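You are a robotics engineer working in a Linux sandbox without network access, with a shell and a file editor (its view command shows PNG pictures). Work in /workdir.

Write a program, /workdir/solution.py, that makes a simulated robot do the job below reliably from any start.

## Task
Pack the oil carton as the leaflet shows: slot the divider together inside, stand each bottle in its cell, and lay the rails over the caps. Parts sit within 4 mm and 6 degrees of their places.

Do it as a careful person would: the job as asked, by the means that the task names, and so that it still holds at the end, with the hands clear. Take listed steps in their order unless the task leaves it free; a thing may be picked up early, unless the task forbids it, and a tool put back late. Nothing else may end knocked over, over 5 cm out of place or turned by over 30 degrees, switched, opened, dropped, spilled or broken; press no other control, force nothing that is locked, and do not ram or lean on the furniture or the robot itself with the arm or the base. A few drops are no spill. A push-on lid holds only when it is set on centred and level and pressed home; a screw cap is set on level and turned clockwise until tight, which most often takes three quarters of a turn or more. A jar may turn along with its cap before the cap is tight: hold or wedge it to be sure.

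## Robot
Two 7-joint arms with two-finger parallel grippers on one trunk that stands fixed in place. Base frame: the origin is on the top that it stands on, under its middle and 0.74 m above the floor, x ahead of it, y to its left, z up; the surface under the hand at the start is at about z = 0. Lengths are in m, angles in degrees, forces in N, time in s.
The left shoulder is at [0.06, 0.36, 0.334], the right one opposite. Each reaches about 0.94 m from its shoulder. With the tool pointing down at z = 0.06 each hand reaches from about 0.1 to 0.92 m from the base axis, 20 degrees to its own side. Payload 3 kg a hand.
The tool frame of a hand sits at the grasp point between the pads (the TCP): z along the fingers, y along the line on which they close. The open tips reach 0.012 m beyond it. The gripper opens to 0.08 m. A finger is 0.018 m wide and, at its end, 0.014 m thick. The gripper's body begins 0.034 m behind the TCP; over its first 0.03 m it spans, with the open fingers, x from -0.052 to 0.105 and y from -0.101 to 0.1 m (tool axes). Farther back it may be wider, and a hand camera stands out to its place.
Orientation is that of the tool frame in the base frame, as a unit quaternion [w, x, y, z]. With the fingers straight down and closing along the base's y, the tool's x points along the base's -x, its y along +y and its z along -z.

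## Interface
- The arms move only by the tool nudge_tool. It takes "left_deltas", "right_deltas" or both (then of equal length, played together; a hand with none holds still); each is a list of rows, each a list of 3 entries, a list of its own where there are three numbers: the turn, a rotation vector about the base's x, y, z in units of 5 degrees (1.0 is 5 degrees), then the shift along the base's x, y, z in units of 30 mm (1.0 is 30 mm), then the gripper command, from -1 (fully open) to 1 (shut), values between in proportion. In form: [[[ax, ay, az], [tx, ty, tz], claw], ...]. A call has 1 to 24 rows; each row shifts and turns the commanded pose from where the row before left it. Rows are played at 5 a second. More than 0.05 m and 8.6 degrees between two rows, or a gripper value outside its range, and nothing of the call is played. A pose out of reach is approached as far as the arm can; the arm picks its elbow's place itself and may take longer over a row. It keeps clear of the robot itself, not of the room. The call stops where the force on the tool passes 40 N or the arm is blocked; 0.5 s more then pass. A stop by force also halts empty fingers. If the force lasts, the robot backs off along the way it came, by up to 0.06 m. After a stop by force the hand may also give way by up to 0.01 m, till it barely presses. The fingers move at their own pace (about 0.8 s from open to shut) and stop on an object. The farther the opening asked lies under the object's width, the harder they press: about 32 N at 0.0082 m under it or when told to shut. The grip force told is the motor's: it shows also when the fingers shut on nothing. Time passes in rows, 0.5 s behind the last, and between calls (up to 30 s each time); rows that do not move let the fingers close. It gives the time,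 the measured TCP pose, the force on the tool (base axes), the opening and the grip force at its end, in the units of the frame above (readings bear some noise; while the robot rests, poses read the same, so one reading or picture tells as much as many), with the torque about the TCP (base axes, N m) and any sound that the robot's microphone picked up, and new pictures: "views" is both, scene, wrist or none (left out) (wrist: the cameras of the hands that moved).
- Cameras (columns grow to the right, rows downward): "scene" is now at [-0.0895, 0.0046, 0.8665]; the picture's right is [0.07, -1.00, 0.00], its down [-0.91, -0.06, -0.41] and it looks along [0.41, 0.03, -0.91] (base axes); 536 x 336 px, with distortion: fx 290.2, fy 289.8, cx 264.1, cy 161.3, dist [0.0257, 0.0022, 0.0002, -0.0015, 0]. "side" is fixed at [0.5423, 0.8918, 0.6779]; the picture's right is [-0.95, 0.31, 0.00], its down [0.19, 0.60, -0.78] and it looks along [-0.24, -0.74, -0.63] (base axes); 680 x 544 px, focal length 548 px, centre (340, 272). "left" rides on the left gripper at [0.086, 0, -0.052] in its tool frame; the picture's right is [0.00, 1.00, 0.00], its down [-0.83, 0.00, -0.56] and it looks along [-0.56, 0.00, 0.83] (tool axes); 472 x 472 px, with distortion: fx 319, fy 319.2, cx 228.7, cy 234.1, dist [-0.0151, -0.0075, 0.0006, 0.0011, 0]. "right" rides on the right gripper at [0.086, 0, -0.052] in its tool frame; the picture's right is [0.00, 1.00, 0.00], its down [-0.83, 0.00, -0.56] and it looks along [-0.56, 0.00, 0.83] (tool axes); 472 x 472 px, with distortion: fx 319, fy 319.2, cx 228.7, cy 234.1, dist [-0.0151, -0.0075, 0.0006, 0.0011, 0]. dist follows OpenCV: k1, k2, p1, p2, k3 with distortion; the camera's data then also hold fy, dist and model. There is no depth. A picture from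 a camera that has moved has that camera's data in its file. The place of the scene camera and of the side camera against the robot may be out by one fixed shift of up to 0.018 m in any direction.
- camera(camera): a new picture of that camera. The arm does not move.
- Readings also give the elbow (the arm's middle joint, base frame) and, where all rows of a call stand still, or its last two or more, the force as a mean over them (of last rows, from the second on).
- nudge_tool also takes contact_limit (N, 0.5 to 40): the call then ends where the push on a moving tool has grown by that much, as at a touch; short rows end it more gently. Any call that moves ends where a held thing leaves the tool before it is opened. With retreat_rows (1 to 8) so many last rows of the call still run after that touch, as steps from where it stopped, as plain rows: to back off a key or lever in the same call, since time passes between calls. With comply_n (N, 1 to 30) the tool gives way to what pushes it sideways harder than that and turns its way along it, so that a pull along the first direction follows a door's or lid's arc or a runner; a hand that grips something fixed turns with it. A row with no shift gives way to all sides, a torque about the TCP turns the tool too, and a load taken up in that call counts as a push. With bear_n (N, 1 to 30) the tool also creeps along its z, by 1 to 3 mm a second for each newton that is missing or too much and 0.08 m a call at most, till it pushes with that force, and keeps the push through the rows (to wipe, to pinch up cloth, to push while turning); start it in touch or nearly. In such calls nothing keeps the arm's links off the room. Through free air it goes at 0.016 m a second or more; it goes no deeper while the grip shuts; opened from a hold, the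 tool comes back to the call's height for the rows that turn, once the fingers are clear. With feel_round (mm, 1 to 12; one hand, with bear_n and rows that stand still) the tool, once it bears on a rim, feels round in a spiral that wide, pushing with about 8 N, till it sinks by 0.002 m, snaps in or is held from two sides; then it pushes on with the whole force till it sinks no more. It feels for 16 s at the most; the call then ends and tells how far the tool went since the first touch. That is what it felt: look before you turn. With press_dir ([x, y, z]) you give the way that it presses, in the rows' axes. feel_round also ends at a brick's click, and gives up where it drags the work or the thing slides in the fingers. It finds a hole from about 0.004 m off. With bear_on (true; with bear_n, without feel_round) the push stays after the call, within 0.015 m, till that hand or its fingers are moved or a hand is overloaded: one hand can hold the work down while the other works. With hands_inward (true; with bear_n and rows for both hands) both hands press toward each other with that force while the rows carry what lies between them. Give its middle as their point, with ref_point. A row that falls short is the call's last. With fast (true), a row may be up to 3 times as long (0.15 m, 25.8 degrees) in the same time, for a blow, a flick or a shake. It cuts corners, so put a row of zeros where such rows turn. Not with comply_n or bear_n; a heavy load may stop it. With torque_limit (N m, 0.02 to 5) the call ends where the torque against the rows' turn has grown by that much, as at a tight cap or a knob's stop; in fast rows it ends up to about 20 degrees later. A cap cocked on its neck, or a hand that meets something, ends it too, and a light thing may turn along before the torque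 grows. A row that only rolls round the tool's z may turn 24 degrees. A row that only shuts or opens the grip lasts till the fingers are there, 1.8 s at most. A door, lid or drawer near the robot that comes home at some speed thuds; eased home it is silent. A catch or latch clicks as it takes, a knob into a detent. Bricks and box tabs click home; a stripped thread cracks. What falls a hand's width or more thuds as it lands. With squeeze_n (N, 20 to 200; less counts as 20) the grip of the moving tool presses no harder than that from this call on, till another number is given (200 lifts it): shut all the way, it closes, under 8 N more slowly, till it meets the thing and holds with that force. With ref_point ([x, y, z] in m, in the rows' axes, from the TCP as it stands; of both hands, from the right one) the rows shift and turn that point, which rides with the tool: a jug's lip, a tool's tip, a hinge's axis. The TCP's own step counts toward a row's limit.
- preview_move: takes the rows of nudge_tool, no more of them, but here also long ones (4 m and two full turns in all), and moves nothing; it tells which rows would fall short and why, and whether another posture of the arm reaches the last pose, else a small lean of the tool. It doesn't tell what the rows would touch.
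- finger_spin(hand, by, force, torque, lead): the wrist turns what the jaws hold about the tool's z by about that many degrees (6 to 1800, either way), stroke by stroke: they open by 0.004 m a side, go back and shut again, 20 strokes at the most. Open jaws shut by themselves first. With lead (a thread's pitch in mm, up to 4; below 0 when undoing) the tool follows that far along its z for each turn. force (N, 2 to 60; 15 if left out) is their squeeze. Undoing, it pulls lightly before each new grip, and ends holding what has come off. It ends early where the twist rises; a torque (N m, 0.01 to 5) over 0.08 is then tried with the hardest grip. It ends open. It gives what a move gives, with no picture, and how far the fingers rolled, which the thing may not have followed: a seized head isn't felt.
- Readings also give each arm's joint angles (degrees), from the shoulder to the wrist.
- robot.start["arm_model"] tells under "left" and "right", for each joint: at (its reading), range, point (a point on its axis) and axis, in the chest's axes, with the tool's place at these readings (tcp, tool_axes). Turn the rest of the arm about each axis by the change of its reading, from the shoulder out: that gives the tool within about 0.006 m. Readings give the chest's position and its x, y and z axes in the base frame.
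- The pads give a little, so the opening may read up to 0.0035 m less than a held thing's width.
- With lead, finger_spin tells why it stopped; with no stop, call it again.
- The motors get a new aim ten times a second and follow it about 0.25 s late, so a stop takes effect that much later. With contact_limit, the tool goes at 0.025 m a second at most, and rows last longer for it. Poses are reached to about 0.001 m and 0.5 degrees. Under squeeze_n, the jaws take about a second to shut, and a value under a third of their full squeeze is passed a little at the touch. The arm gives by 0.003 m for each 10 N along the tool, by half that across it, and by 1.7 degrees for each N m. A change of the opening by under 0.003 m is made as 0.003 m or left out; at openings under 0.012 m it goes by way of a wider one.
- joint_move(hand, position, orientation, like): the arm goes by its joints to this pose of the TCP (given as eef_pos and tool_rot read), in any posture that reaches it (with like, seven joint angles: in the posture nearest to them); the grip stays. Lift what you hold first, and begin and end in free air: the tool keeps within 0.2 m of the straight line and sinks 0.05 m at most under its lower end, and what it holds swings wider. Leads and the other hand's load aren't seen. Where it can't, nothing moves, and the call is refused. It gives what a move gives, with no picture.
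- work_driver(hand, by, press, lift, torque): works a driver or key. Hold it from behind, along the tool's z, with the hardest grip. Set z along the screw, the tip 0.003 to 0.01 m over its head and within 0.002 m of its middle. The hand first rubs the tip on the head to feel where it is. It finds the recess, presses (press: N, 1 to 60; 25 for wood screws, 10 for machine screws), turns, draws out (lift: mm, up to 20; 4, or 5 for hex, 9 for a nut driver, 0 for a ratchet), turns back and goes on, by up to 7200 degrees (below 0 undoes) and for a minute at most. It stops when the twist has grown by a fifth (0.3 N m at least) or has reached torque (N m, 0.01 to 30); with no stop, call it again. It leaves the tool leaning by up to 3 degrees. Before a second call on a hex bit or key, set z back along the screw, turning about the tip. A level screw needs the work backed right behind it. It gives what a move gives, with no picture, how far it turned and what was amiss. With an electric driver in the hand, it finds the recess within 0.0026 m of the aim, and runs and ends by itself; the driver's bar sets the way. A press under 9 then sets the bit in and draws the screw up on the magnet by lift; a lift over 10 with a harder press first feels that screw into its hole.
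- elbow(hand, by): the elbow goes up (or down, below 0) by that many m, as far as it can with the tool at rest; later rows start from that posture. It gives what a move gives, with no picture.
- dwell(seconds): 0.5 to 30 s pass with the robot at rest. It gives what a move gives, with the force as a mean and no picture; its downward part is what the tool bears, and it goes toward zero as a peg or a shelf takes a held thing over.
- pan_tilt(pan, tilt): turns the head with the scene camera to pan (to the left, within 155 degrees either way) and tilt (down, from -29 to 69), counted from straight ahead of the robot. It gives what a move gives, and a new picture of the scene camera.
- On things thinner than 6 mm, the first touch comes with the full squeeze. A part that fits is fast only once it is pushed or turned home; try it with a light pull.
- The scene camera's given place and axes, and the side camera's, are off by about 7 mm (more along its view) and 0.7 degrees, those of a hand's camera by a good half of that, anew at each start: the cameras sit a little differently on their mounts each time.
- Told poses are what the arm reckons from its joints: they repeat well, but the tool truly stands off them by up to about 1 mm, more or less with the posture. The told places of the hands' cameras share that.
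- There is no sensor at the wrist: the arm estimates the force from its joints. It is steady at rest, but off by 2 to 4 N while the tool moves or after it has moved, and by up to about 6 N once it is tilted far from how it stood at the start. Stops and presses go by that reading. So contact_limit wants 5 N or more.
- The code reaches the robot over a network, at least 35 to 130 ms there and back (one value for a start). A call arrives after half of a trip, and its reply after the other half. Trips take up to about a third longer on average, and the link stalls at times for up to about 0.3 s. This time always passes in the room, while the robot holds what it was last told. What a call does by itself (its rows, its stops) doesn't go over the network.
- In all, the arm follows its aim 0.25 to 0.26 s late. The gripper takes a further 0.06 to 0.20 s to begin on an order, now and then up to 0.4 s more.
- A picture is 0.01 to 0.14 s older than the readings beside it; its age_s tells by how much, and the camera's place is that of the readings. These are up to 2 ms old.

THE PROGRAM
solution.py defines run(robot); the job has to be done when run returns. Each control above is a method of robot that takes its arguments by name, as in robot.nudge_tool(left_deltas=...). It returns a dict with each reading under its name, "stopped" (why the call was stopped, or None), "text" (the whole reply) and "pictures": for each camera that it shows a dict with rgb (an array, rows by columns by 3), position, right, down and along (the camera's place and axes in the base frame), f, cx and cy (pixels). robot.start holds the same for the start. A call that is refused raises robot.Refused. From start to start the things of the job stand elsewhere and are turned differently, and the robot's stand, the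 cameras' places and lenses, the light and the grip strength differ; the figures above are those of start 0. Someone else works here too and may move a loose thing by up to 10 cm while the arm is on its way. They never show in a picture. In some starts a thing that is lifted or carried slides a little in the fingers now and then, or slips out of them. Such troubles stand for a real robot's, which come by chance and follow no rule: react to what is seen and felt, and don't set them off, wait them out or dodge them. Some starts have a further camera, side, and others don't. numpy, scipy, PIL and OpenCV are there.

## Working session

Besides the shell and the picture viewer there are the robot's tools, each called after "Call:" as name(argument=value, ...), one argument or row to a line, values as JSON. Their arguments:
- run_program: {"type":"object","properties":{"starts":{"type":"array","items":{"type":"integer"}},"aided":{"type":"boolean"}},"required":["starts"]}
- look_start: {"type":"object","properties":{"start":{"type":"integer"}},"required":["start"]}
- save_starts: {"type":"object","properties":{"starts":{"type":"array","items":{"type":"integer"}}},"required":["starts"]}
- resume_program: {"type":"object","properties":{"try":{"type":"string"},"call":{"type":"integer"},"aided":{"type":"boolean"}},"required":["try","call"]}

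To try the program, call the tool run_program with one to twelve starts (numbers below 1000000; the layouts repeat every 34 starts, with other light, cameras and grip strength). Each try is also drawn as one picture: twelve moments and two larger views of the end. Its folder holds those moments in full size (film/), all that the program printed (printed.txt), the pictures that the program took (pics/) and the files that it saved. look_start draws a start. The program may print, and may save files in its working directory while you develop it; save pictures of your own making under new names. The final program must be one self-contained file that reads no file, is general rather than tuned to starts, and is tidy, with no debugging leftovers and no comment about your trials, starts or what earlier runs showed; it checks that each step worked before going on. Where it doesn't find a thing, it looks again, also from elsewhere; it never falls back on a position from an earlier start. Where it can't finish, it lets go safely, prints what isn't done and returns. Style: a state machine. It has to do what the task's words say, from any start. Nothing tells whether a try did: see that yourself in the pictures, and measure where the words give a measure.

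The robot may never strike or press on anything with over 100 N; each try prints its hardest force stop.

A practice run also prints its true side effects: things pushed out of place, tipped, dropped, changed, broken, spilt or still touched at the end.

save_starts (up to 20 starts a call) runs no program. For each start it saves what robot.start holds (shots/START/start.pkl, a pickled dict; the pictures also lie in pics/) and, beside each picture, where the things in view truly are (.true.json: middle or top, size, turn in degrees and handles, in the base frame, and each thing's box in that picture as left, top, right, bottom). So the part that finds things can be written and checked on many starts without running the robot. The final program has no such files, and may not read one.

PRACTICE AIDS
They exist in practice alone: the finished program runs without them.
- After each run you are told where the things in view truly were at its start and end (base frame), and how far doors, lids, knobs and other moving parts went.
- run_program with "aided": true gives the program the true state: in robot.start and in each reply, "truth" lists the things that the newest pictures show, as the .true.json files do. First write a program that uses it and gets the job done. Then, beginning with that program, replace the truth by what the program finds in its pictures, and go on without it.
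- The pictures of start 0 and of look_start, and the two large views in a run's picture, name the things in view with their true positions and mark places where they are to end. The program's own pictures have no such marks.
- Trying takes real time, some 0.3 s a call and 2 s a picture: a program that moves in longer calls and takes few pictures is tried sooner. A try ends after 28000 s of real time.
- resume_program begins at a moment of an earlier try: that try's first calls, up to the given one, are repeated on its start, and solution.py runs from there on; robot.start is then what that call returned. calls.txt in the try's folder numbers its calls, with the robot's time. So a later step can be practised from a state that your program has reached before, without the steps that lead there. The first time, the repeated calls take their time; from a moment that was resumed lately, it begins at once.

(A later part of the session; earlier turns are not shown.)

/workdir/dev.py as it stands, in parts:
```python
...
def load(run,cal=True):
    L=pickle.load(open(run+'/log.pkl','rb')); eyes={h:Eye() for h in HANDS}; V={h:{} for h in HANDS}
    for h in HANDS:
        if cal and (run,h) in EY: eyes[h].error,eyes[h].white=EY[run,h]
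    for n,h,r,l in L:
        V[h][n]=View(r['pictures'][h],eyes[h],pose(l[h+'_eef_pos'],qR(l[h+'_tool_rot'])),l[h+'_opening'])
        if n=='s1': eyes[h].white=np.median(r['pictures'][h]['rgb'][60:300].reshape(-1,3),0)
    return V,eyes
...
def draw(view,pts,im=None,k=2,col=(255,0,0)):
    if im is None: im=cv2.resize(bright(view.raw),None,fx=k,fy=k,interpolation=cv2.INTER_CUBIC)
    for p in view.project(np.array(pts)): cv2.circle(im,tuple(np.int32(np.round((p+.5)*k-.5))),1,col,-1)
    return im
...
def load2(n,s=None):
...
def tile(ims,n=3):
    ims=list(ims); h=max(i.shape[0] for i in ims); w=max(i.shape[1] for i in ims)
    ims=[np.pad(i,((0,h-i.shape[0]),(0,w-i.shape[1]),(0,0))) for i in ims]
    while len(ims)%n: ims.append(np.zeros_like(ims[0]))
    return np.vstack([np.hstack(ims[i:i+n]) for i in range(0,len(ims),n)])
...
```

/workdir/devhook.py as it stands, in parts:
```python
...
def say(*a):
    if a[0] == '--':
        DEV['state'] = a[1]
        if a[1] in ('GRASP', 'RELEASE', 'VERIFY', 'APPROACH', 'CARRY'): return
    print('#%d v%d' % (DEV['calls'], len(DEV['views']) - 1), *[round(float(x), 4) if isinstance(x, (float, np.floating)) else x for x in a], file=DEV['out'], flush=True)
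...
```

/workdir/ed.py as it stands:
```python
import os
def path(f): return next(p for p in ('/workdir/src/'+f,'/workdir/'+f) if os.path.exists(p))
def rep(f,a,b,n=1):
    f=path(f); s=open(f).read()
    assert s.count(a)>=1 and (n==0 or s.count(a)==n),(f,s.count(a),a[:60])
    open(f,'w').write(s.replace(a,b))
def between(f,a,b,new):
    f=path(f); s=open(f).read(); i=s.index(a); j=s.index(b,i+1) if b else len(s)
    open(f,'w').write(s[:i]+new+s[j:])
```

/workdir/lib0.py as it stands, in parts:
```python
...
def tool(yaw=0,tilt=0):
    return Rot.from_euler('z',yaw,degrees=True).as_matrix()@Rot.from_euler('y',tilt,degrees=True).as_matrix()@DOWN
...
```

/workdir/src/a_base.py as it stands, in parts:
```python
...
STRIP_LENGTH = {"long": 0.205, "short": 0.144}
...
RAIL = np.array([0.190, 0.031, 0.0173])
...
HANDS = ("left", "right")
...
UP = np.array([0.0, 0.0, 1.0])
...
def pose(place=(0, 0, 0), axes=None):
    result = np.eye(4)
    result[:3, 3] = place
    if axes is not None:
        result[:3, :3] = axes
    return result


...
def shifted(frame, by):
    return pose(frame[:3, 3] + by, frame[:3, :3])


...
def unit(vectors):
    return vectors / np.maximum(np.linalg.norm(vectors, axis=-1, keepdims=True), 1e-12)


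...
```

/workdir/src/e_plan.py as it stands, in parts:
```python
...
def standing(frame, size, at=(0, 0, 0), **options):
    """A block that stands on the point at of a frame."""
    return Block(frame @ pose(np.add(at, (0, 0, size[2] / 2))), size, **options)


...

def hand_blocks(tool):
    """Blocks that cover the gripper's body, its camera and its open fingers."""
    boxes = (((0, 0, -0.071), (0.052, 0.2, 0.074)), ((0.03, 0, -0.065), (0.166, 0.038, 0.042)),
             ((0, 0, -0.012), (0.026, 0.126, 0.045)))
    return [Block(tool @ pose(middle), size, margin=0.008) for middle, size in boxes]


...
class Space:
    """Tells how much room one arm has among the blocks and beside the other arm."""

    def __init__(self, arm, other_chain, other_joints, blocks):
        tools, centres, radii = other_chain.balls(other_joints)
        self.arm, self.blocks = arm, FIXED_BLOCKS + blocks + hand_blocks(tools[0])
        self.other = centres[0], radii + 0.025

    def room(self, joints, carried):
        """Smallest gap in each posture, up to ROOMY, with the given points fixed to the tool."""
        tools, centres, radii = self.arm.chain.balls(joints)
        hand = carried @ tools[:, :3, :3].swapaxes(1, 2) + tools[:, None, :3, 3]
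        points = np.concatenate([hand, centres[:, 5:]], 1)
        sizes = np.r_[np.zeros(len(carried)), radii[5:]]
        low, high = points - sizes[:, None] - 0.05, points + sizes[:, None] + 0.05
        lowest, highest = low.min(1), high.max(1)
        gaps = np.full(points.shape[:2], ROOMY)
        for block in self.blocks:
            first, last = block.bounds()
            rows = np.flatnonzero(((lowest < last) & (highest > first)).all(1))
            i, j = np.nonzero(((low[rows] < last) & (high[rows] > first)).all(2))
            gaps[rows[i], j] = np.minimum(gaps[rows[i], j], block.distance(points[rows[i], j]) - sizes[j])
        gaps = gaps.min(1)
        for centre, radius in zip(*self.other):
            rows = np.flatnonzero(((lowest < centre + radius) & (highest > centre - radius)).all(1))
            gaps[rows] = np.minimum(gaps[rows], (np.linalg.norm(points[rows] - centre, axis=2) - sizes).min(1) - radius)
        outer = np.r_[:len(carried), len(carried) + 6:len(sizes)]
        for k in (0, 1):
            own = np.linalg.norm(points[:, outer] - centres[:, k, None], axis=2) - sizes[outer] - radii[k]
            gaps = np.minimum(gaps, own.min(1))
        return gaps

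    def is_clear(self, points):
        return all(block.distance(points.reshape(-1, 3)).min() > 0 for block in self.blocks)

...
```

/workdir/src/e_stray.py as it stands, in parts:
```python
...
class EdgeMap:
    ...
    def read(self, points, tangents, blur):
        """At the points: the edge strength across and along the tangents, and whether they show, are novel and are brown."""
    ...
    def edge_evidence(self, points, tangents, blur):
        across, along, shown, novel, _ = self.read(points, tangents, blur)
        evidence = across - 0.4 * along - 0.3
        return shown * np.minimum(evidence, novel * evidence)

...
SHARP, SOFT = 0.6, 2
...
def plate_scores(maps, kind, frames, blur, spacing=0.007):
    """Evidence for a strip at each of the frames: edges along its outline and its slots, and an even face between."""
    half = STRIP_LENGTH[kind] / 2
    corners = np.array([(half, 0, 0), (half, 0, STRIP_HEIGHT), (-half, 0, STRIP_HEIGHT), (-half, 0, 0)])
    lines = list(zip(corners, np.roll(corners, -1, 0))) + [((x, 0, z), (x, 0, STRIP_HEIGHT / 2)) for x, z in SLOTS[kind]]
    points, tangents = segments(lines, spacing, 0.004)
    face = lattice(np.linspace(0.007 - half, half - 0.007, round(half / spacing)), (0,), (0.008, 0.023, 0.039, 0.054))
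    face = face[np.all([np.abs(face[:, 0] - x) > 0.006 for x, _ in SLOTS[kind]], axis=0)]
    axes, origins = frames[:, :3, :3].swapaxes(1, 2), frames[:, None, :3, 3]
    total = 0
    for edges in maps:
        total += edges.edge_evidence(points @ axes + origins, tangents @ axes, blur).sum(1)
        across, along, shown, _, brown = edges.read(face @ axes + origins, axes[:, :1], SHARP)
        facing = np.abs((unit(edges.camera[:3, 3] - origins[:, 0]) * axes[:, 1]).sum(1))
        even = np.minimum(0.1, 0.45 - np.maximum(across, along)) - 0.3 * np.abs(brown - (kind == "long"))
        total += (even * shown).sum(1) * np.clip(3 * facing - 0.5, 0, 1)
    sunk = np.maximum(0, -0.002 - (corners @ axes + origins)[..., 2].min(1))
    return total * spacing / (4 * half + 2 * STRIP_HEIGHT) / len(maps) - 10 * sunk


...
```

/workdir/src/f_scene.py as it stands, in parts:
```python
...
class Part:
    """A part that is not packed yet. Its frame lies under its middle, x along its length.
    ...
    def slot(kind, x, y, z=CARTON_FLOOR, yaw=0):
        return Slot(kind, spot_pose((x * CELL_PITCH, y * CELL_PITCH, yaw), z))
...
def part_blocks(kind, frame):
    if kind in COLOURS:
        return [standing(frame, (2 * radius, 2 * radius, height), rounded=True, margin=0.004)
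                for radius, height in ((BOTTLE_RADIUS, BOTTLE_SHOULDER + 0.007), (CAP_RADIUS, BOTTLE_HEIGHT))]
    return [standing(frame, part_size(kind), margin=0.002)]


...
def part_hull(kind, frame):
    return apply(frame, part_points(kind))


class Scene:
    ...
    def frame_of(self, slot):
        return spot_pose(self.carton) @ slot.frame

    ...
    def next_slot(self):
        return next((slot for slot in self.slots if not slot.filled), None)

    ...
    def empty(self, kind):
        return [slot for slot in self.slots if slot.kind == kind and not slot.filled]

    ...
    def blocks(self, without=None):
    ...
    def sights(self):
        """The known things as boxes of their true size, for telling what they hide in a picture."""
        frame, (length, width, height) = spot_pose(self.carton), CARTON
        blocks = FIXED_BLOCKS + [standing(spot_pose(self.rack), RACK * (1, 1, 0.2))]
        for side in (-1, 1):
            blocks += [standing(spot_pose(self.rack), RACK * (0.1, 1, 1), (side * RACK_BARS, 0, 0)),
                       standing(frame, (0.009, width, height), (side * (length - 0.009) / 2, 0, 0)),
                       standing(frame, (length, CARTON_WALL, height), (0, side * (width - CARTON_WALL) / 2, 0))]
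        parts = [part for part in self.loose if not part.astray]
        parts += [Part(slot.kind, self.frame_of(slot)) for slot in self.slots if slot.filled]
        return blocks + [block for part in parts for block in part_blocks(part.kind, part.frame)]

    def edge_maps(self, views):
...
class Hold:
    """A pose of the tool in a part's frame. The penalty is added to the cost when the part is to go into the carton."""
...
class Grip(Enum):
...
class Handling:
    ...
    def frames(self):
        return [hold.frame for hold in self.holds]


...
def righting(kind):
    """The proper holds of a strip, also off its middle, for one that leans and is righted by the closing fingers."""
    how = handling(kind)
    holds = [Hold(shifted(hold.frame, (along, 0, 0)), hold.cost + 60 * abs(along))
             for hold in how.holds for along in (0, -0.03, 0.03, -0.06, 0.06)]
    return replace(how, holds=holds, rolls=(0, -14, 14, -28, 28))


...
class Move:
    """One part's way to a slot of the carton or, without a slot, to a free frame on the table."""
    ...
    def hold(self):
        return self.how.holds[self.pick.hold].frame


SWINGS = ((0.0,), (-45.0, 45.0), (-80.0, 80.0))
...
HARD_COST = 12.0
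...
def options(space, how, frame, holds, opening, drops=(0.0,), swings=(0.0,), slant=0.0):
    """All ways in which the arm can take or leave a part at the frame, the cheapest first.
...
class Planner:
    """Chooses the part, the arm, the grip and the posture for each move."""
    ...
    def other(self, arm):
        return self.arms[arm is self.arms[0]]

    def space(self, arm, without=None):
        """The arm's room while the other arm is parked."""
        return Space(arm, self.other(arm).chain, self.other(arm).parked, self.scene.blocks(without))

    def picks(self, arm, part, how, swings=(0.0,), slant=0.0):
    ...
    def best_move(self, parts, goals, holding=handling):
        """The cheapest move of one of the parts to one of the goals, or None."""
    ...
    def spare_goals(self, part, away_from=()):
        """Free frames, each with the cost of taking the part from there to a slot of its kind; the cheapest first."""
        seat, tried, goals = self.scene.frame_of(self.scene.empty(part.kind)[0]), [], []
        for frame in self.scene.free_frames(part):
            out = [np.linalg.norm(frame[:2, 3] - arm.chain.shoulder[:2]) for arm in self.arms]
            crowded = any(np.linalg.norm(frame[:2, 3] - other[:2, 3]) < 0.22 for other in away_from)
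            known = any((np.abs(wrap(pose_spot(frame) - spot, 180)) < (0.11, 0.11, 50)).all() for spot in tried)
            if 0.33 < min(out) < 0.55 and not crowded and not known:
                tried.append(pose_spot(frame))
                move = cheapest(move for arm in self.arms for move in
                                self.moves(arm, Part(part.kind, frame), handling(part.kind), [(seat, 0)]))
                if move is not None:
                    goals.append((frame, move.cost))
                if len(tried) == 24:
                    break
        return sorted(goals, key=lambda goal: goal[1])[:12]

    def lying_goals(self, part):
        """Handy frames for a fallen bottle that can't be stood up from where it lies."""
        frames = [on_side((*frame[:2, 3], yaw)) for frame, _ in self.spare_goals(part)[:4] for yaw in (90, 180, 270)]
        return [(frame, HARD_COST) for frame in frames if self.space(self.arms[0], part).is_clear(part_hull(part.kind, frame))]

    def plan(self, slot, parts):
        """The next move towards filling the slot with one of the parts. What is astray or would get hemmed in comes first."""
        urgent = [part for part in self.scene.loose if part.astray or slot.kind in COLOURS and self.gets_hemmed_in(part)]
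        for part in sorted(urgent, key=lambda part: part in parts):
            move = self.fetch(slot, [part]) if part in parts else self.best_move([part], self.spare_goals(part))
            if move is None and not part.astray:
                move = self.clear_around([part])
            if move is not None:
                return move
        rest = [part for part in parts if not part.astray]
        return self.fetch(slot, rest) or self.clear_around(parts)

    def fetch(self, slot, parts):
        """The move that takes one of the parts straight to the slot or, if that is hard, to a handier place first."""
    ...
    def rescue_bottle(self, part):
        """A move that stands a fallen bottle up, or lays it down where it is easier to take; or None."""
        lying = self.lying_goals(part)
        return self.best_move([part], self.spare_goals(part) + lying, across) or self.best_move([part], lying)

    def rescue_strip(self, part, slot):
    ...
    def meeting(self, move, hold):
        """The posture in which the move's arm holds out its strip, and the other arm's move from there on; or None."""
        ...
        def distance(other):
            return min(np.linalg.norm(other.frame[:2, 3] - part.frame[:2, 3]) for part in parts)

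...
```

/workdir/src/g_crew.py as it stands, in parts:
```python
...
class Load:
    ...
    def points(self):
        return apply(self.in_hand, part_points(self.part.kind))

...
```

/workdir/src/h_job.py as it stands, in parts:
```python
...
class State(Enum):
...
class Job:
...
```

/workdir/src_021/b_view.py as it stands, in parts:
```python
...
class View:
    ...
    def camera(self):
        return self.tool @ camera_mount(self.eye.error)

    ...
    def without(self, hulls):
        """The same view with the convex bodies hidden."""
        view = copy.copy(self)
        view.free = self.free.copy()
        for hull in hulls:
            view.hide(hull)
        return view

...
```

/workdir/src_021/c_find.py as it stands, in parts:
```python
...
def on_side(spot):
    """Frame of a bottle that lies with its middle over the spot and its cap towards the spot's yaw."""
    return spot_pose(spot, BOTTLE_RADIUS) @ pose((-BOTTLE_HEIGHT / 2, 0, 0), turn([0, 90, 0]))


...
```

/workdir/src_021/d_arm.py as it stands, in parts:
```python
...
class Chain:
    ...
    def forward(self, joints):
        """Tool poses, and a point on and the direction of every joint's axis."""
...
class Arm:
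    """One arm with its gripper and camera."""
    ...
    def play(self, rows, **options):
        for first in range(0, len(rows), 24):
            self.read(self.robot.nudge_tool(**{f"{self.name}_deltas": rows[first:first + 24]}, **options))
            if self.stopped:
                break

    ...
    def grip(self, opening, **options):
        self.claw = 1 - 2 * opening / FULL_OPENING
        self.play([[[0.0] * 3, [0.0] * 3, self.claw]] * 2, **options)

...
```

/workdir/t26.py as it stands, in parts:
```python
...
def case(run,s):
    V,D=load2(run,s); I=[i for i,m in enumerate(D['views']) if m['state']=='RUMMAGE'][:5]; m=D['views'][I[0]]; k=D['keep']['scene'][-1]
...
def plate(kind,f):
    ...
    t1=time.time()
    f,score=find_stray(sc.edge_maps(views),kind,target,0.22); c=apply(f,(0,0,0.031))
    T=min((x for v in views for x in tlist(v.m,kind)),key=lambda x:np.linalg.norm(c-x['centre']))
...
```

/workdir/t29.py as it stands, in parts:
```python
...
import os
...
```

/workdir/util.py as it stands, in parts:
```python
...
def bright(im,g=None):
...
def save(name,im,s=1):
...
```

View /workdir/v/a.png

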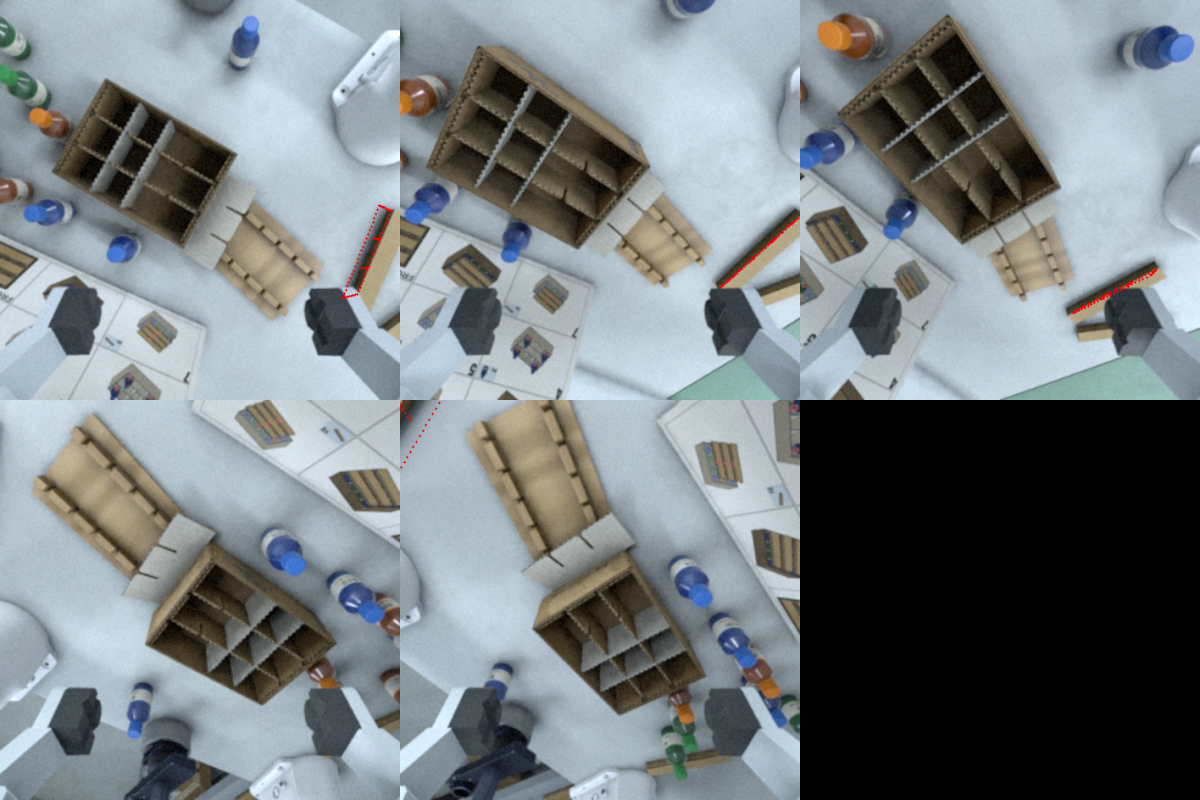

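```bash
cd /workdir && cat > p.py <<'EOF'
from ed import *
rep('e_stray.py','''        total += edges.edge_evidence(points @ axes + origins, tangents @ axes, blur).sum(1)
        across, along, shown, _, brown = edges.read(face @ axes + origins, axes[:, :1], SHARP)
        facing = np.abs((unit(edges.camera[:3, 3] - origins[:, 0]) * axes[:, 1]).sum(1))
''','''        facing = np.abs((unit(edges.camera[:3, 3] - origins[:, 0]) * axes[:, 1]).sum(1))
        total += edges.edge_evidence(points @ axes + origins, tangents @ axes, blur).sum(1) * np.minimum(0.4 + 4 * facing, 1)
        across, along, shown, _, brown = edges.read(face @ axes + origins, axes[:, :1], SHARP)
''')
rep('f_scene.py','''        return blocks + [block for part in parts for block in part_blocks(part.kind, part.frame)]
''','''        tops = [standing(part.frame, RAIL * (1, 1, 0.02), RAIL * UP) for part in parts if part.kind == "rail"]
        return blocks + tops + [block for part in parts for block in part_blocks(part.kind, part.frame)]
''')
EOF
python p.py; sed -i 's/target,0.22)/target,0.25)/' t26.py; export OMP_NUM_THREADS=1; (python t26.py b 34 36 39 41 42 44 > s0.txt 2>&1 &); python t26.py a 48 49 50 51 52 > s1.txt 2>&1; sleep 20; cat s0.txt s1.txt
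```

```text
34 short 0.432 err [-0.41 -0.51  1.68] tilt 90 90 others 0 11.3
36 short 0.267 err [-0.07  1.85 -1.74] tilt 22 22 others 0 12.2
39 short 0.222 err [ 1.51  1.15 -2.14] tilt 14 12 others 0 12.3
41 long 0.251 err [-0.39 -0.74 -0.46] tilt 99 96 others 0 15.3
42 short 0.259 err [0.49 0.78 0.59] tilt 30 26 others 0 12.4
44 long 0.392 err [-0.43  1.39  0.18] tilt 96 96 others 0 16.9
48 short 0.268 err [0.15 2.14 0.27] tilt 28 29 others 0 12.4
49 long 0.482 err [ 0.03  0.03 -0.5 ] tilt 91 90 others 0 18.0
50 long 0.216 err [ 0.86  0.33 -0.44] tilt 5 5 others 0 15.2
51 short 0.265 err [0.66 1.18 0.02] tilt 23 22 others 0 13.2
52 short 0.189 err [-0.61  0.42 -0.2 ] tilt 119 117 others 0.13 12.1
```

```bash
cd /workdir && cat > p.py <<'EOF'
from ed import *
rep('f_scene.py','''        seat, tried, goals = self.scene.frame_of(self.scene.empty(part.kind)[0]), [], []
''','''        slot = min((slot for slot in self.scene.slots if slot.kind == part.kind), key=lambda slot: slot.filled)
        seat, tried, goals = self.scene.frame_of(slot), [], []
''')
between('f_scene.py','''    def lying_goals(self, part):''','''    def plan(self, slot, parts):''','''    def lying_goals(self, part, spare):
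        """Frames at the spare goals from which a lying bottle can be stood up, each with its cost; the cheapest first."""
        how, goals = across(part.kind), []
        holds = [hold for hold in how.frames() if hold[2, 2] < -0.3 and hold[2, 0] > 0]
        for (frame, _), yaw in itertools.product(spare[:5], range(0, 360, 90)):
            frame = on_side((*frame[:2, 3], yaw))
            costs = [pick.cost for arm in self.arms for pick in options(self.space(arm, part), how, frame, holds, how.opening)]
            if costs and self.space(self.arms[0], part).is_clear(part_hull(part.kind, frame)):
                goals.append((frame, HARD_COST + min(costs)))
        return sorted(goals, key=lambda goal: goal[1])[:8]

''')
rep('f_scene.py','''        lying = self.lying_goals(part)
        return self.best_move([part], self.spare_goals(part) + lying, across) or self.best_move([part], lying)
''','''        spare = self.spare_goals(part)
        lying = self.lying_goals(part, spare)
        return self.best_move([part], spare + lying, across) or self.best_move([part], lying)
''')
rep('f_scene.py','''        return Space(arm, self.other(arm).chain, self.other(arm).parked, self.scene.blocks(without))
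''','''        strips = [part for part in self.scene.loose if part.kind in STRIP_LENGTH and part is not without]
        edges = [part_hull(part.kind, part.frame) for part in strips if without is not None and without.fallen]
        return Space(arm, self.other(arm).chain, self.other(arm).parked, self.scene.blocks(without), edges)
''')
rep('e_plan.py','''    """Tells how much room one arm has among the blocks and beside the other arm."""

    def __init__(self, arm, other_chain, other_joints, blocks):
''','''    """Tells how much room one arm has among the blocks and beside the other arm.

    edges are sets of points on things so thin that they could pass between the hand's points.
    """

    def __init__(self, arm, other_chain, other_joints, blocks, edges=()):
''')
rep('e_plan.py','''        self.other = centres[0], radii + 0.025
''','''        self.other, self.edges = (centres[0], radii + 0.025), edges
''')
rep('e_plan.py','''        outer = np.r_[:len(carried)''','''        for edge, block in itertools.product(self.edges, hand_blocks(pose(), 0)[:2]):
            in_tool = (edge - tools[:, None, :3, 3]) @ tools[:, :3, :3]
            gaps = np.minimum(gaps, block.distance(in_tool.reshape(-1, 3)).reshape(len(tools), -1).min(1))
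        outer = np.r_[:len(carried)''')
rep('e_plan.py','def hand_blocks(tool):','def hand_blocks(tool, margin):')
rep('e_plan.py','size, margin=0.008) for middle, size in boxes]','size, margin=margin) for middle, size in boxes]')
rep('e_plan.py','hand_blocks(tools[0])','hand_blocks(tools[0], 0.008)')
EOF
python p.py; rm stray_21_*.pkl; cat > t31.py <<'EOF'
from t26 import *
s=int(sys.argv[1]); views,sc,kind,target,m=case(21,s); f,score=pickle.load(open('stray_21_%d.pkl'%s,'rb'))
class R: start=st(s%34)
arms=[Arm(R,h) for h in HANDS]
for a in arms: a.joints=a.parked
g=Part(kind,f,astray=True); sc.loose.append(g); pl=Planner(arms,sc); how=righting(kind)
print(f.round(3)); seat=sc.frame_of(sc.next_slot())
for arm in arms:
    for sw in SWINGS[:2]:
        P=pl.picks(arm,g,how,sw); print(arm.name,sw,len(P),[(p.hold,round(p.cost,1)) for p in P[:8]])
        used=sorted({p.hold for p in P})
        if used: print(' places',{used[o.hold] for o in options(pl.space(arm,g),how,seat,[how.holds[i].frame for i in used],how.release,how.drops,sw)})
ims=[]
for v in views:
    im=draw(v,plate(kind,f),k=1); ims.append(cv2.resize(im,(400,400),interpolation=cv2.INTER_AREA))
save('a',tile(ims[:3],3))
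EOF
export OMP_NUM_THREADS=1; (python t29.py 21 34 36 39 41 42 44 > s0.txt 2>&1 &); python t29.py 21 48 49 50 51 52 > s1.txt 2>&1; python t31.py 48; cat s0.txt s1.txt
```

```text
[[-0.94 -0.07 -0.33  0.32]
 [ 0.19 -0.92 -0.34  0.31]
 [-0.28 -0.38  0.88  0.02]
 [ 0.    0.    0.    1.  ]]
left (0.0,) 23 [(59, np.float64(1.8)), (54, np.float64(2.1)), (69, np.float64(2.2)), (64, np.float64(2.6)), (9, np.float64(2.6)), (14, np.float64(2.7)), (69, np.float64(3.3)), (59, np.float64(3.3))]
 places set()
left (-45.0, 45.0) 40 [(59, np.float64(2.5)), (54, np.float64(2.8)), (69, np.float64(3.1)), (64, np.float64(3.4)), (9, np.float64(3.5)), (14, np.float64(3.5)), (69, np.float64(4.1)), (59, np.float64(4.2))]
 places set()
right (0.0,) 29 [(9, np.float64(2.0)), (29, np.float64(2.1)), (14, np.float64(2.1)), (24, np.float64(2.2)), (59, np.float64(2.3)), (54, np.float64(2.6)), (69, np.float64(3.0)), (19, np.float64(3.1))]
 places set()
right (-45.0, 45.0) 31 [(9, np.float64(2.6)), (14, np.float64(2.6)), (44, np.float64(2.7)), (59, np.float64(3.0)), (39, np.float64(3.1)), (54, np.float64(3.3)), (69, np.float64(3.8)), (19, np.float64(3.8))]
 places set()
34 short 90 ACROSS left cost 2.6 at [-60.  -13.5  31. ] meet 2.3 [  54.   -6.   18.  137.  -37.   62. -147.] [ 26.   7.   8. 113.  20. 113. 102.] hold 0 (4s)
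36 short 22 PROPER left cost 2.9 at [ 0.  0. 53.] (0s)
39 short 14 PROPER right cost 2.8 at [ 0.  0. 53.] (0s)
41 long 99 NONE (8s)
42 short 30 PROPER right cost 5.0 at [ 0.  0. 59.] (0s)
48 short 28 NONE (4s)
49 long 91 ACROSS left cost 4.3 at [-90.  -13.5  31. ] meet 5.2 [  53.  -11.   19.  142.  -35.   61. -147.] [ 21.   4.   7. 119.  33. 110. 101.] hold 12 (5s)
50 long 5 PROPER left cost 5.4 at [ 0.  0. 62.] (0s)
51 short 23 PROPER left cost 3.7 at [ 0.  0. 53.] (0s)
52 short 119 PRESS right cost 3.8 at [-64.65 -12.57  23.88] [-139.99    2.02] NONE (12s)
```

View /workdir/v/a.png

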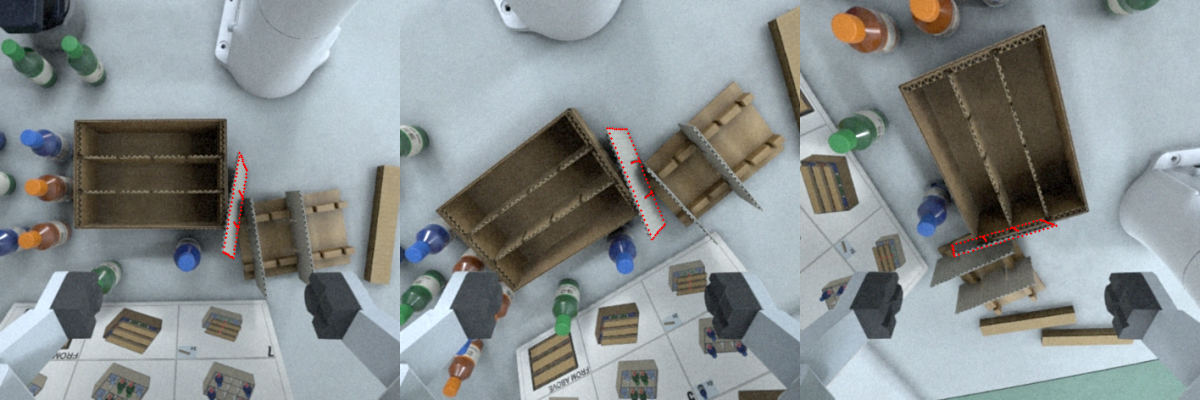

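```bash
cd /workdir && cat > p.py <<'EOF'
from ed import *
rep('f_scene.py','''    holds = [Hold(shifted(hold.frame, (along, 0, 0)), hold.cost + 60 * abs(along))
             for hold in how.holds for along in (0, -0.03, 0.03, -0.06, 0.06)]
''','''    places = {"long": (0, -0.03, 0.03, -0.07, 0.07), "short": (0, -0.048, 0.048)}[kind]
    holds = [Hold(shifted(hold.frame, (along, 0, 0)), hold.cost + 60 * abs(along)) for hold in how.holds for along in places]
''')
EOF
python p.py; OMP_NUM_THREADS=1 python t29.py 21 48; cat > drop2.py <<'EOF'
def preset(job):
    rng = np.random.default_rng(int(job.arms[0].tool[0, 3] * 1e5))
    which, frac = rng.integers(0, 5), rng.uniform(0.05, 1.15)
    travel0 = job.crew.travel; todo = [1]
    class Done(Exception): pass
    def choose():
        if sum(s.filled for s in job.scene.slots) >= 5: return State.FINISH
        return Job.choose(job)
    def carry():
        if sum(s.filled for s in job.scene.slots) != which or not todo: return Job.carry(job)
        arm = job.move.arm; todo.clear()
        def fake(a, joints):
            if a is not arm: return travel0(a, joints)
            goal = arm.chain.forward(joints)[0][0]
            rows = arm.rows((goal,), 0.04)
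            k = min(int(frac * len(rows)), len(rows))
            rows = rows[:k + 3] + [[[0.0] * 3, [0.0] * 3, 1.0]] * 2
            arm.play([[r[0], r[1], 1.0 if i < k else 0.7] for i, r in enumerate(rows)])
            raise Done
        job.crew.travel = fake
        try: Job.carry(job)
        except Done: pass
        job.crew.travel = travel0
        say('DROPPED', which, round(frac, 2), arm.tool[:3, 3] * 1000)
        return State.LOST
    job.carry, job.choose = carry, choose
EOF
python build.py dev "$(cat drop2.py)"
```

```text
48 short 28 PROPER right cost 13.4 at [48.  0. 62.] (3s)
```

Call:
run_program(
  starts=[34,36,49],
  aided=true,
)

```text
start 34: the program ran to its end; ended at 270 s after 189 calls; force stops 0; side effects: none; picture: runs/026_start34/film.png
truly, at the start (base frame, m): oil carton middle [0.316, 0.0, 0.038], turned -84.0 degrees; short strip middle [0.37, 0.179, 0.039], turned -168.0 degrees; short strip middle [0.363, 0.213, 0.039], turned -168.0 degrees; short strip middle [0.356, 0.247, 0.039], turned -168.0 degrees; long strip middle [0.348, 0.282, 0.039], turned -168.0 degrees; long strip middle [0.341, 0.316, 0.039], turned -168.0 degrees; blue oil bottle middle [0.157, 0.08, 0.048], turned 99.0 degrees; green oil bottle middle [0.348, -0.199, 0.048], turned -86.0 degrees; green oil bottle middle [0.448, -0.122, 0.048], turned -63.0 degrees; blue oil bottle middle [0.471, -0.4, 0.048], turned -91.0 degrees; orange oil bottle middle [0.083, -0.012, 0.048], turned 93.0 degrees; orange oil bottle middle [0.372, -0.464, 0.048], turned 173.0 degrees; orange oil bottle middle [0.334, -0.271, 0.048], turned -41.0 degrees; orange oil bottle middle [0.522, -0.202, 0.048], turned -155.0 degrees; blue oil bottle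 middle [0.466, -0.02, 0.048], turned 20.0 degrees; green oil bottle middle [0.168, -0.215, 0.048], turned 112.0 degrees
truly, at the end (base frame, m): oil carton middle [0.314, 0.002, 0.038], turned -84.0 degrees; short strip middle [0.319, -0.047, 0.037], turned -173.0 degrees; short strip middle [0.314, 0.001, 0.037], turned -174.0 degrees; short strip middle [0.309, 0.05, 0.037], turned -174.0 degrees; long strip middle [0.338, 0.004, 0.037], turned 96.0 degrees; long strip middle [0.29, -0.001, 0.037], turned 96.0 degrees; green oil bottle middle [0.348, -0.199, 0.048], turned -86.0 degrees; green oil bottle middle [0.448, -0.122, 0.048], turned -63.0 degrees; blue oil bottle middle [0.471, -0.4, 0.048], turned -91.0 degrees; orange oil bottle middle [0.372, -0.464, 0.048], turned 173.0 degrees; orange oil bottle middle [0.334, -0.271, 0.048], turned -41.0 degrees; orange oil bottle middle [0.522, -0.202, 0.048], turned -155.0 degrees; blue oil bottle middle [0.466, -0.02, 0.048], turned 20.0 degrees; blue oil bottle middle [0.442, -0.224, 0.048], turned -101.0 degrees; cap rail middle [0.337, 0.519, 0.009], turned 128.0 degrees; cap rail middle [0.381, 0.394, 0.009], turned -176.0 degrees
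Not packed: blue, blue, blue, blue, green, green, green, green, orange, orange, orange, orange, rail, rail, rail

start 36: the program ran to its end; ended at 227 s after 167 calls; force stops 0; side effects: none; picture: runs/026_start36/film.png
truly, at the start (base frame, m): oil carton middle [0.314, 0.02, 0.038], turned -90.0 degrees; short strip middle [0.417, 0.164, 0.039], turned 179.0 degrees; short strip middle [0.418, 0.199, 0.039], turned 179.0 degrees; short strip middle [0.418, 0.234, 0.039], turned 179.0 degrees; long strip middle [0.419, 0.269, 0.039], turned 179.0 degrees; long strip middle [0.42, 0.304, 0.039], turned 179.0 degrees; blue oil bottle middle [0.128, -0.022, 0.048], turned 34.0 degrees; green oil bottle middle [0.065, -0.226, 0.048], turned -88.0 degrees; green oil bottle middle [0.299, -0.153, 0.048], turned -53.0 degrees; blue oil bottle middle [0.293, -0.275, 0.048], turned -153.0 degrees; orange oil bottle middle [0.399, -0.262, 0.048], turned -2.0 degrees; orange oil bottle middle [0.517, -0.246, 0.048], turned 170.0 degrees; orange oil bottle middle [0.19, -0.128, 0.048], turned -124.0 degrees; orange oil bottle middle [0.41, -0.186, 0.048], turned 135.0 degrees; blue oil bottle middle [0.434, -0.073, 0.048], turned -37.0 degrees; green oil bottle middle [0.344, -0.369, 0.048], turned 15.0 degrees
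truly, at the end (base frame, m): oil carton middle [0.312, 0.02, 0.038], turned -90.0 degrees; short strip middle [0.313, -0.029, 0.037], turned -179.0 degrees; short strip middle [0.312, 0.069, 0.037], turned 180.0 degrees; short strip middle [0.312, 0.021, 0.037], turned -180.0 degrees; long strip middle [0.288, 0.02, 0.037], turned 90.0 degrees; long strip middle [0.337, 0.02, 0.037], turned 90.0 degrees; blue oil bottle middle [0.128, -0.022, 0.048], turned 34.0 degrees; green oil bottle middle [0.065, -0.226, 0.048], turned -88.0 degrees; green oil bottle middle [0.299, -0.153, 0.048], turned -53.0 degrees; blue oil bottle middle [0.293, -0.275, 0.048], turned -153.0 degrees; orange oil bottle middle [0.399, -0.262, 0.048], turned -2.0 degrees; orange oil bottle middle [0.517, -0.246, 0.048], turned 170.0 degrees; orange oil bottle middle [0.19, -0.128, 0.048], turned -124.0 degrees; orange oil bottle middle [0.41, -0.186, 0.048], turned 135.0 degrees; blue oil bottle middle [0.434, -0.073, 0.048], turned -37.0 degrees; green oil bottle middle [0.344, -0.369, 0.048], turned 15.0 degrees
Not packed: blue, blue, blue, blue, green, green, green, green, orange, orange, orange, orange, rail, rail, rail

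start 49: the program ran to its end; ended at 938 s after 368 calls; force stops 0; side effects: none; picture: runs/026_start49/film.png
truly, at the start (base frame, m): oil carton middle [0.252, 0.118, 0.038], turned -87.0 degrees; short strip middle [0.328, 0.263, 0.039], turned -180.0 degrees; short strip middle [0.328, 0.298, 0.039], turned -180.0 degrees; short strip middle [0.328, 0.333, 0.039], turned -180.0 degrees; long strip middle [0.328, 0.368, 0.039], turned -180.0 degrees; long strip middle [0.328, 0.403, 0.039], turned -180.0 degrees; blue oil bottle middle [0.172, -0.076, 0.048], turned 68.0 degrees; green oil bottle middle [0.33, -0.052, 0.048], turned 173.0 degrees; green oil bottle middle [0.436, -0.019, 0.048], turned 2.0 degrees; blue oil bottle middle [0.407, 0.109, 0.048], turned -117.0 degrees; orange oil bottle middle [0.092, -0.23, 0.048], turned -66.0 degrees; orange oil bottle middle [0.081, 0.047, 0.048], turned -86.0 degrees; orange oil bottle middle [0.11, 0.158, 0.048], turned 147.0 degrees; orange oil bottle middle [0.248, -0.232, 0.048], turned 33.0 degrees; blue oil bottle middle [0.394, -0.194, 0.048], turned 167.0 degrees; green oil bottle middle [0.147, -0.148, 0.048], turned -94.0 degrees
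truly, at the end (base frame, m): oil carton middle [0.252, 0.119, 0.038], turned -87.0 degrees; short strip middle [0.328, 0.263, 0.039], turned -180.0 degrees; short strip middle [0.328, 0.298, 0.039], turned -180.0 degrees; short strip middle [0.328, 0.333, 0.039], turned -180.0 degrees; long strip middle [0.242, 0.164, 0.075], turned 125.0 degrees; long strip middle [0.276, 0.12, 0.037], turned 93.0 degrees; blue oil bottle middle [0.172, -0.076, 0.048], turned 68.0 degrees; green oil bottle middle [0.474, -0.3, 0.048], turned 143.0 degrees; green oil bottle middle [0.436, -0.019, 0.048], turned 2.0 degrees; blue oil bottle middle [0.55, -0.351, 0.048], turned -148.0 degrees; orange oil bottle middle [0.092, -0.23, 0.048], turned -66.0 degrees; orange oil bottle middle [0.549, 0.599, 0.048], turned 49.0 degrees; orange oil bottle middle [0.425, 0.6, 0.048], turned -138.0 degrees; orange oil bottle middle [0.248, -0.232, 0.048], turned 33.0 degrees; blue oil bottle middle [0.394, -0.194, 0.048], turned 167.0 degrees; green oil bottle middle [0.147, -0.148, 0.048], turned -94.0 degrees
Not packed: long, short, short, short, blue, blue, blue, blue, green, green, green, green, orange, orange, orange, orange, rail, rail, rail
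```

```bash
cd /workdir && cat > after.sh <<'EOF'
#!/bin/bash
# after.sh RUN START [lines]: log after the first forced drop
awk '/DROPPED|TOPPLED/{p=1} p' runs/$(printf %03d $1)_start$2/out.txt | grep -v "^#[0-9]* v[0-9]* \(fallen\|find_carton\|route\|-- LOCATE\|-- CHOOSE\|shifts\|rack\|survey\)" | cut -c1-${4:-170} | head -${3:-40}
EOF
chmod +x after.sh; ./after.sh 26 34 30; echo; ./after.sh 26 36 22; echo; ./after.sh 26 49 24
```

```text
#122 v36 DROPPED 4 0.16 [333.  147.7 170.2]
#122 v36 -- LOST
#122 v36 LOST short [333.  147.7 170.2] 0.0124
#126 v38 -- SURVEY
#140 v44 -- SEARCH
#142 v45 overlook [-0.45 -0.04  0.08] 1.0 0.94
#142 v45 sight short 0.04 [ 4.   -0.66 50.26] [ 0.  -1.3  0. ]
#142 v45 -- RUMMAGE
#152 v50 stray 5 0.44 (array([354.78, 202.36,  26.83]), array([ 0.17, -0.99,  0.03]))
#152 v50 plan short left 2.9 ACROSS hold 10 [349.55 232.9 ] [ 18.  -4.   5. 160.   5.  24.  27.] slot
#155 v51 plate [0.31] 0.3704
#157 v52 plate [0.21] 0.2781
#159 v52 NOTE nudge_tool {'stopped': "stopped in row 9 (left hand): the force on the tool changed by as much as was asked; the commanded pose now lies on the row's line, 
#159 v52 sunk 2.7874
#160 v52 grip [ 0.16 -1.03  2.77] 0.0611
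#162 v53 -- HAND_OVER
#162 v53 meeting 6.8 [ 34.   7.  16. 132.  34.   8.  46.] [  9.  -8.   0. 133.  50.  85. -39.] 8
#165 v54 offered 0.61 [-2.    3.72 -0.44] [ 0.   -0.    1.09]
#170 v54 grip [0.07 0.34 0.57] 0.0022
#171 v55 in hand 0.58 [0.72 0.   0.07] [-0.   -0.35 -0.  ]
#178 v55 -- INSERT
#179 v56 held 0.85 [-0.1  -0.   -0.02] [-0.    0.05 -0.  ] 2.2
#179 v56 carton True [0.67 0.73 0.09] 0.96 0.84 [1.1  0.93 0.12] 0.96
#183 v57 held 0.83 [-0.5   0.    0.16] [-0.    0.16 -0.  ] 2.2
#183 v57 at seat [-1.27 -0.27  1.24] [-0.13  0.15  0.05]
#187 v58 carton True [-0.95  0.43  0.36] 0.96 0.85 [-1.28  0.33  0.4 ] 0.96
#187 v58 sight short 0.95 [ 0.43 -1.49 -0.44] [-0.  -0.5 -0. ]
#187 v58 -- FINISH
#189 v58 END cpu 49 time [270.1]

#80 v24 DROPPED 2 0.81 [312.7  22.1 172.1]
#80 v24 -- LOST
#80 v24 LOST short [312.7  22.1 172.1] 0.0125
#84 v26 -- SURVEY
#100 v33 -- SEARCH
#102 v34 overlook [-0.18  0.16  0.05] 0.88 0.81
#102 v34 sight short -0.07 [13.75  1.4  35.08] [  0.  -15.9   0. ]
#102 v34 sight short -0.08 [13.66  0.92 63.33] [  0.  -15.4   0. ]
#102 v34 sight short 0.79 [-16.11   1.22  40.82] [-0.  17.5  0. ]
#102 v34 BADLY SEATED
#102 v34 plan short left 2.5 PROPER hold 0 [329.66  70.27] [ 39. -14.  11. 159.   1.  34.  48.] slot
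#105 v35 sight short 0.96 [-5.57  1.93  5.74] [-0.   3.9  0. ]
#107 v36 sight short 0.95 [-0.01 -0.18  0.25] [0.  0.2 0. ]
#110 v36 grip [ 0.14  0.11 -0.14] 0.0023
#114 v37 -- INSERT
#115 v38 held 0.93 [ 0.55  0.   -0.21] [ 0.  -0.3  0. ] 2.3
#115 v38 carton True [ 0.   -1.88  0.16] 0.79 0.73 [ 0.   -1.94  0.17] 0.79
#118 v38 NOTE nudge_tool {'stopped': "stopped in row 5 (left hand): the force on the tool changed by as much as was asked; the commanded pose now lies on the row's line, 
#120 v39 held 0.97 [ 0.27  0.   -0.12] [ 0.   -0.14  0.  ] 2.3
#120 v39 at seat [-0.07  0.38  1.54] [0.04 0.21 0.1 ]
#124 v40 carton True [ 0.1  -0.2  -0.13] 0.95 0.83 [ 0.1  -0.21 -0.13] 0.94
#124 v40 sight short 0.95 [ 0.03  0.13 -0.69] [0.   0.05 0.  ]

#60 v18 DROPPED 1 0.75 [234.1 133.9 176.4]
#60 v18 -- LOST
#60 v18 LOST long [234.1 133.9 176.4] 0.0118
#64 v20 -- SURVEY
#80 v27 -- SEARCH
#82 v28 overlook [0.41 0.59 0.03] 0.81 0.53
#82 v28 sight long -0.13 [-0.8   2.63 23.8 ] [ 0.   -3.95 -0.  ]
#82 v28 -- RUMMAGE
#92 v33 stray 5 0.48 (array([241.04, 164.56,  74.58]), array([-0.82, -0.57,  0.01]))
#92 v33 plan blue right 4.8 PROPER hold 0 [405.52 109.59] [ 42.  19.  11. 111.   0.  59.  23.] [ 0.55 -0.35]
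#97 v34 sight blue 1.0 [-0.06 -0.39  0.  ] [0. 0. 0.]
#99 v35 sight blue 1.0 [1.16 0.16 0.  ] [0. 0. 0.]
#102 v35 grip [-0.03 -0.18  0.2 ] 0.0215
#107 v36 -- SET_DOWN
#108 v37 held 1.0 [0. 0. 0.] [0. 0. 0.] 21.5
#113 v37 plan orange left 8.7 PROPER hold 3 [108.67 157.76] [ 59. -32.  18. 167.   9.  75.  -7.] [0.42 0.6 ]
#118 v38 sight orange 0.94 [1.02 0.36 0.  ] [0. 0. 0.]
#120 v39 sight orange 0.92 [0.17 0.09 0.  ] [0. 0. 0.]
#123 v39 grip [-0.41  0.23  0.57] 0.0217
#127 v40 -- SET_DOWN
#128 v41 held 1.0 [0. 0. 0.] [0. 0. 0.] 21.7
#133 v41 plan orange left 9.0 PROPER hold 1 [77.29 47.57] [ 60. -34.  32. 168.  25.  44. -81.] [0.55 0.6 ]
#137 v42 sight orange 1.0 [ 3.19 -0.45  0.  ] [0. 0. 0.]
#139 v43 sight orange 1.0 [-0.01 -0.12  0.  ] [0. 0. 0.]
```

```bash
cd /workdir && cat > t32.py <<'EOF'
# planner check for a stray found in a run: python t32.py RUN START [n-th rummage]
from t26 import *
def stray_case(run,s,n=0):
    V,D=load2(run,s); I=[i for i,m in enumerate(D['views']) if m['state']=='RUMMAGE']
    groups=np.split(I,np.flatnonzero(np.diff(I)>1)+1); I=groups[n]; m=D['views'][I[0]]
    f=D['keep']['stray'][n]; ks=D['keep']['scene']
    k=[k for a,k in zip([None]+ks,ks) if a is not None and np.array_equal(a['rack'],k['rack']) and len(a['loose'])<=len(k['loose']) and all(np.allclose(x[1],y[1]) for x,y in zip(a['loose'],k['loose']))][n]
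    sc=Scene(); sc.carton,sc.rack,sc.leaflet,sc.wall=k['carton'],k['rack'],k['leaflet'],k['wall']; sc.loose=[Part(*p) for p in k['loose']]
    for sl,fl in zip(sc.slots,m['filled']): sl.filled=fl
    class R: start=st(s%34)
    arms=[Arm(R,h) for h in HANDS]
    for a in arms: a.joints=a.parked
    kind=sc.next_slot().kind; g=Part(kind,f,astray=True)
    return [V[i] for i in I],sc,g,arms,D['keep']['target'][n]
if __name__=='__main__':
    views,sc,g,arms,target=stray_case(*map(int,sys.argv[1:]))
    save('a',tile([cv2.resize(draw(v,plate(g.kind,g.frame),k=1) if g.frame is not None else bright(v.raw),(400,400),interpolation=cv2.INTER_AREA) for v in views[:3]],3))
    sc.loose.append(g); pl=Planner(arms,sc); seat=sc.frame_of(sc.next_slot())
    for how in (righting(g.kind),across(g.kind)):
      for arm in arms:
        P=pl.picks(arm,g,how); print(how.grip.name,arm.name,len(P),[(p.hold,round(float(p.cost),1)) for p in P[:8]])
        if how.grip is Grip.ACROSS:
            for p in P[:3]: print('  meet',(pl.meeting(Move(0,arm,g,how,p,seat),how.holds[p.hold].frame) or [None])[0])
    mv=pl.fetch(sc.next_slot(),[g]); print(mv and (mv.how.grip,mv.cost))
EOF
OMP_NUM_THREADS=1 python t32.py 26 49
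```

```text
PROPER left 0 []
PROPER right 0 []
ACROSS left 4 [(55, 1.1), (27, 1.6), (26, 4.5), (15, 4.7)]
  meet None
  meet None
  meet None
ACROSS right 2 [(27, 4.3), (55, 4.5)]
  meet None
  meet None
None
```

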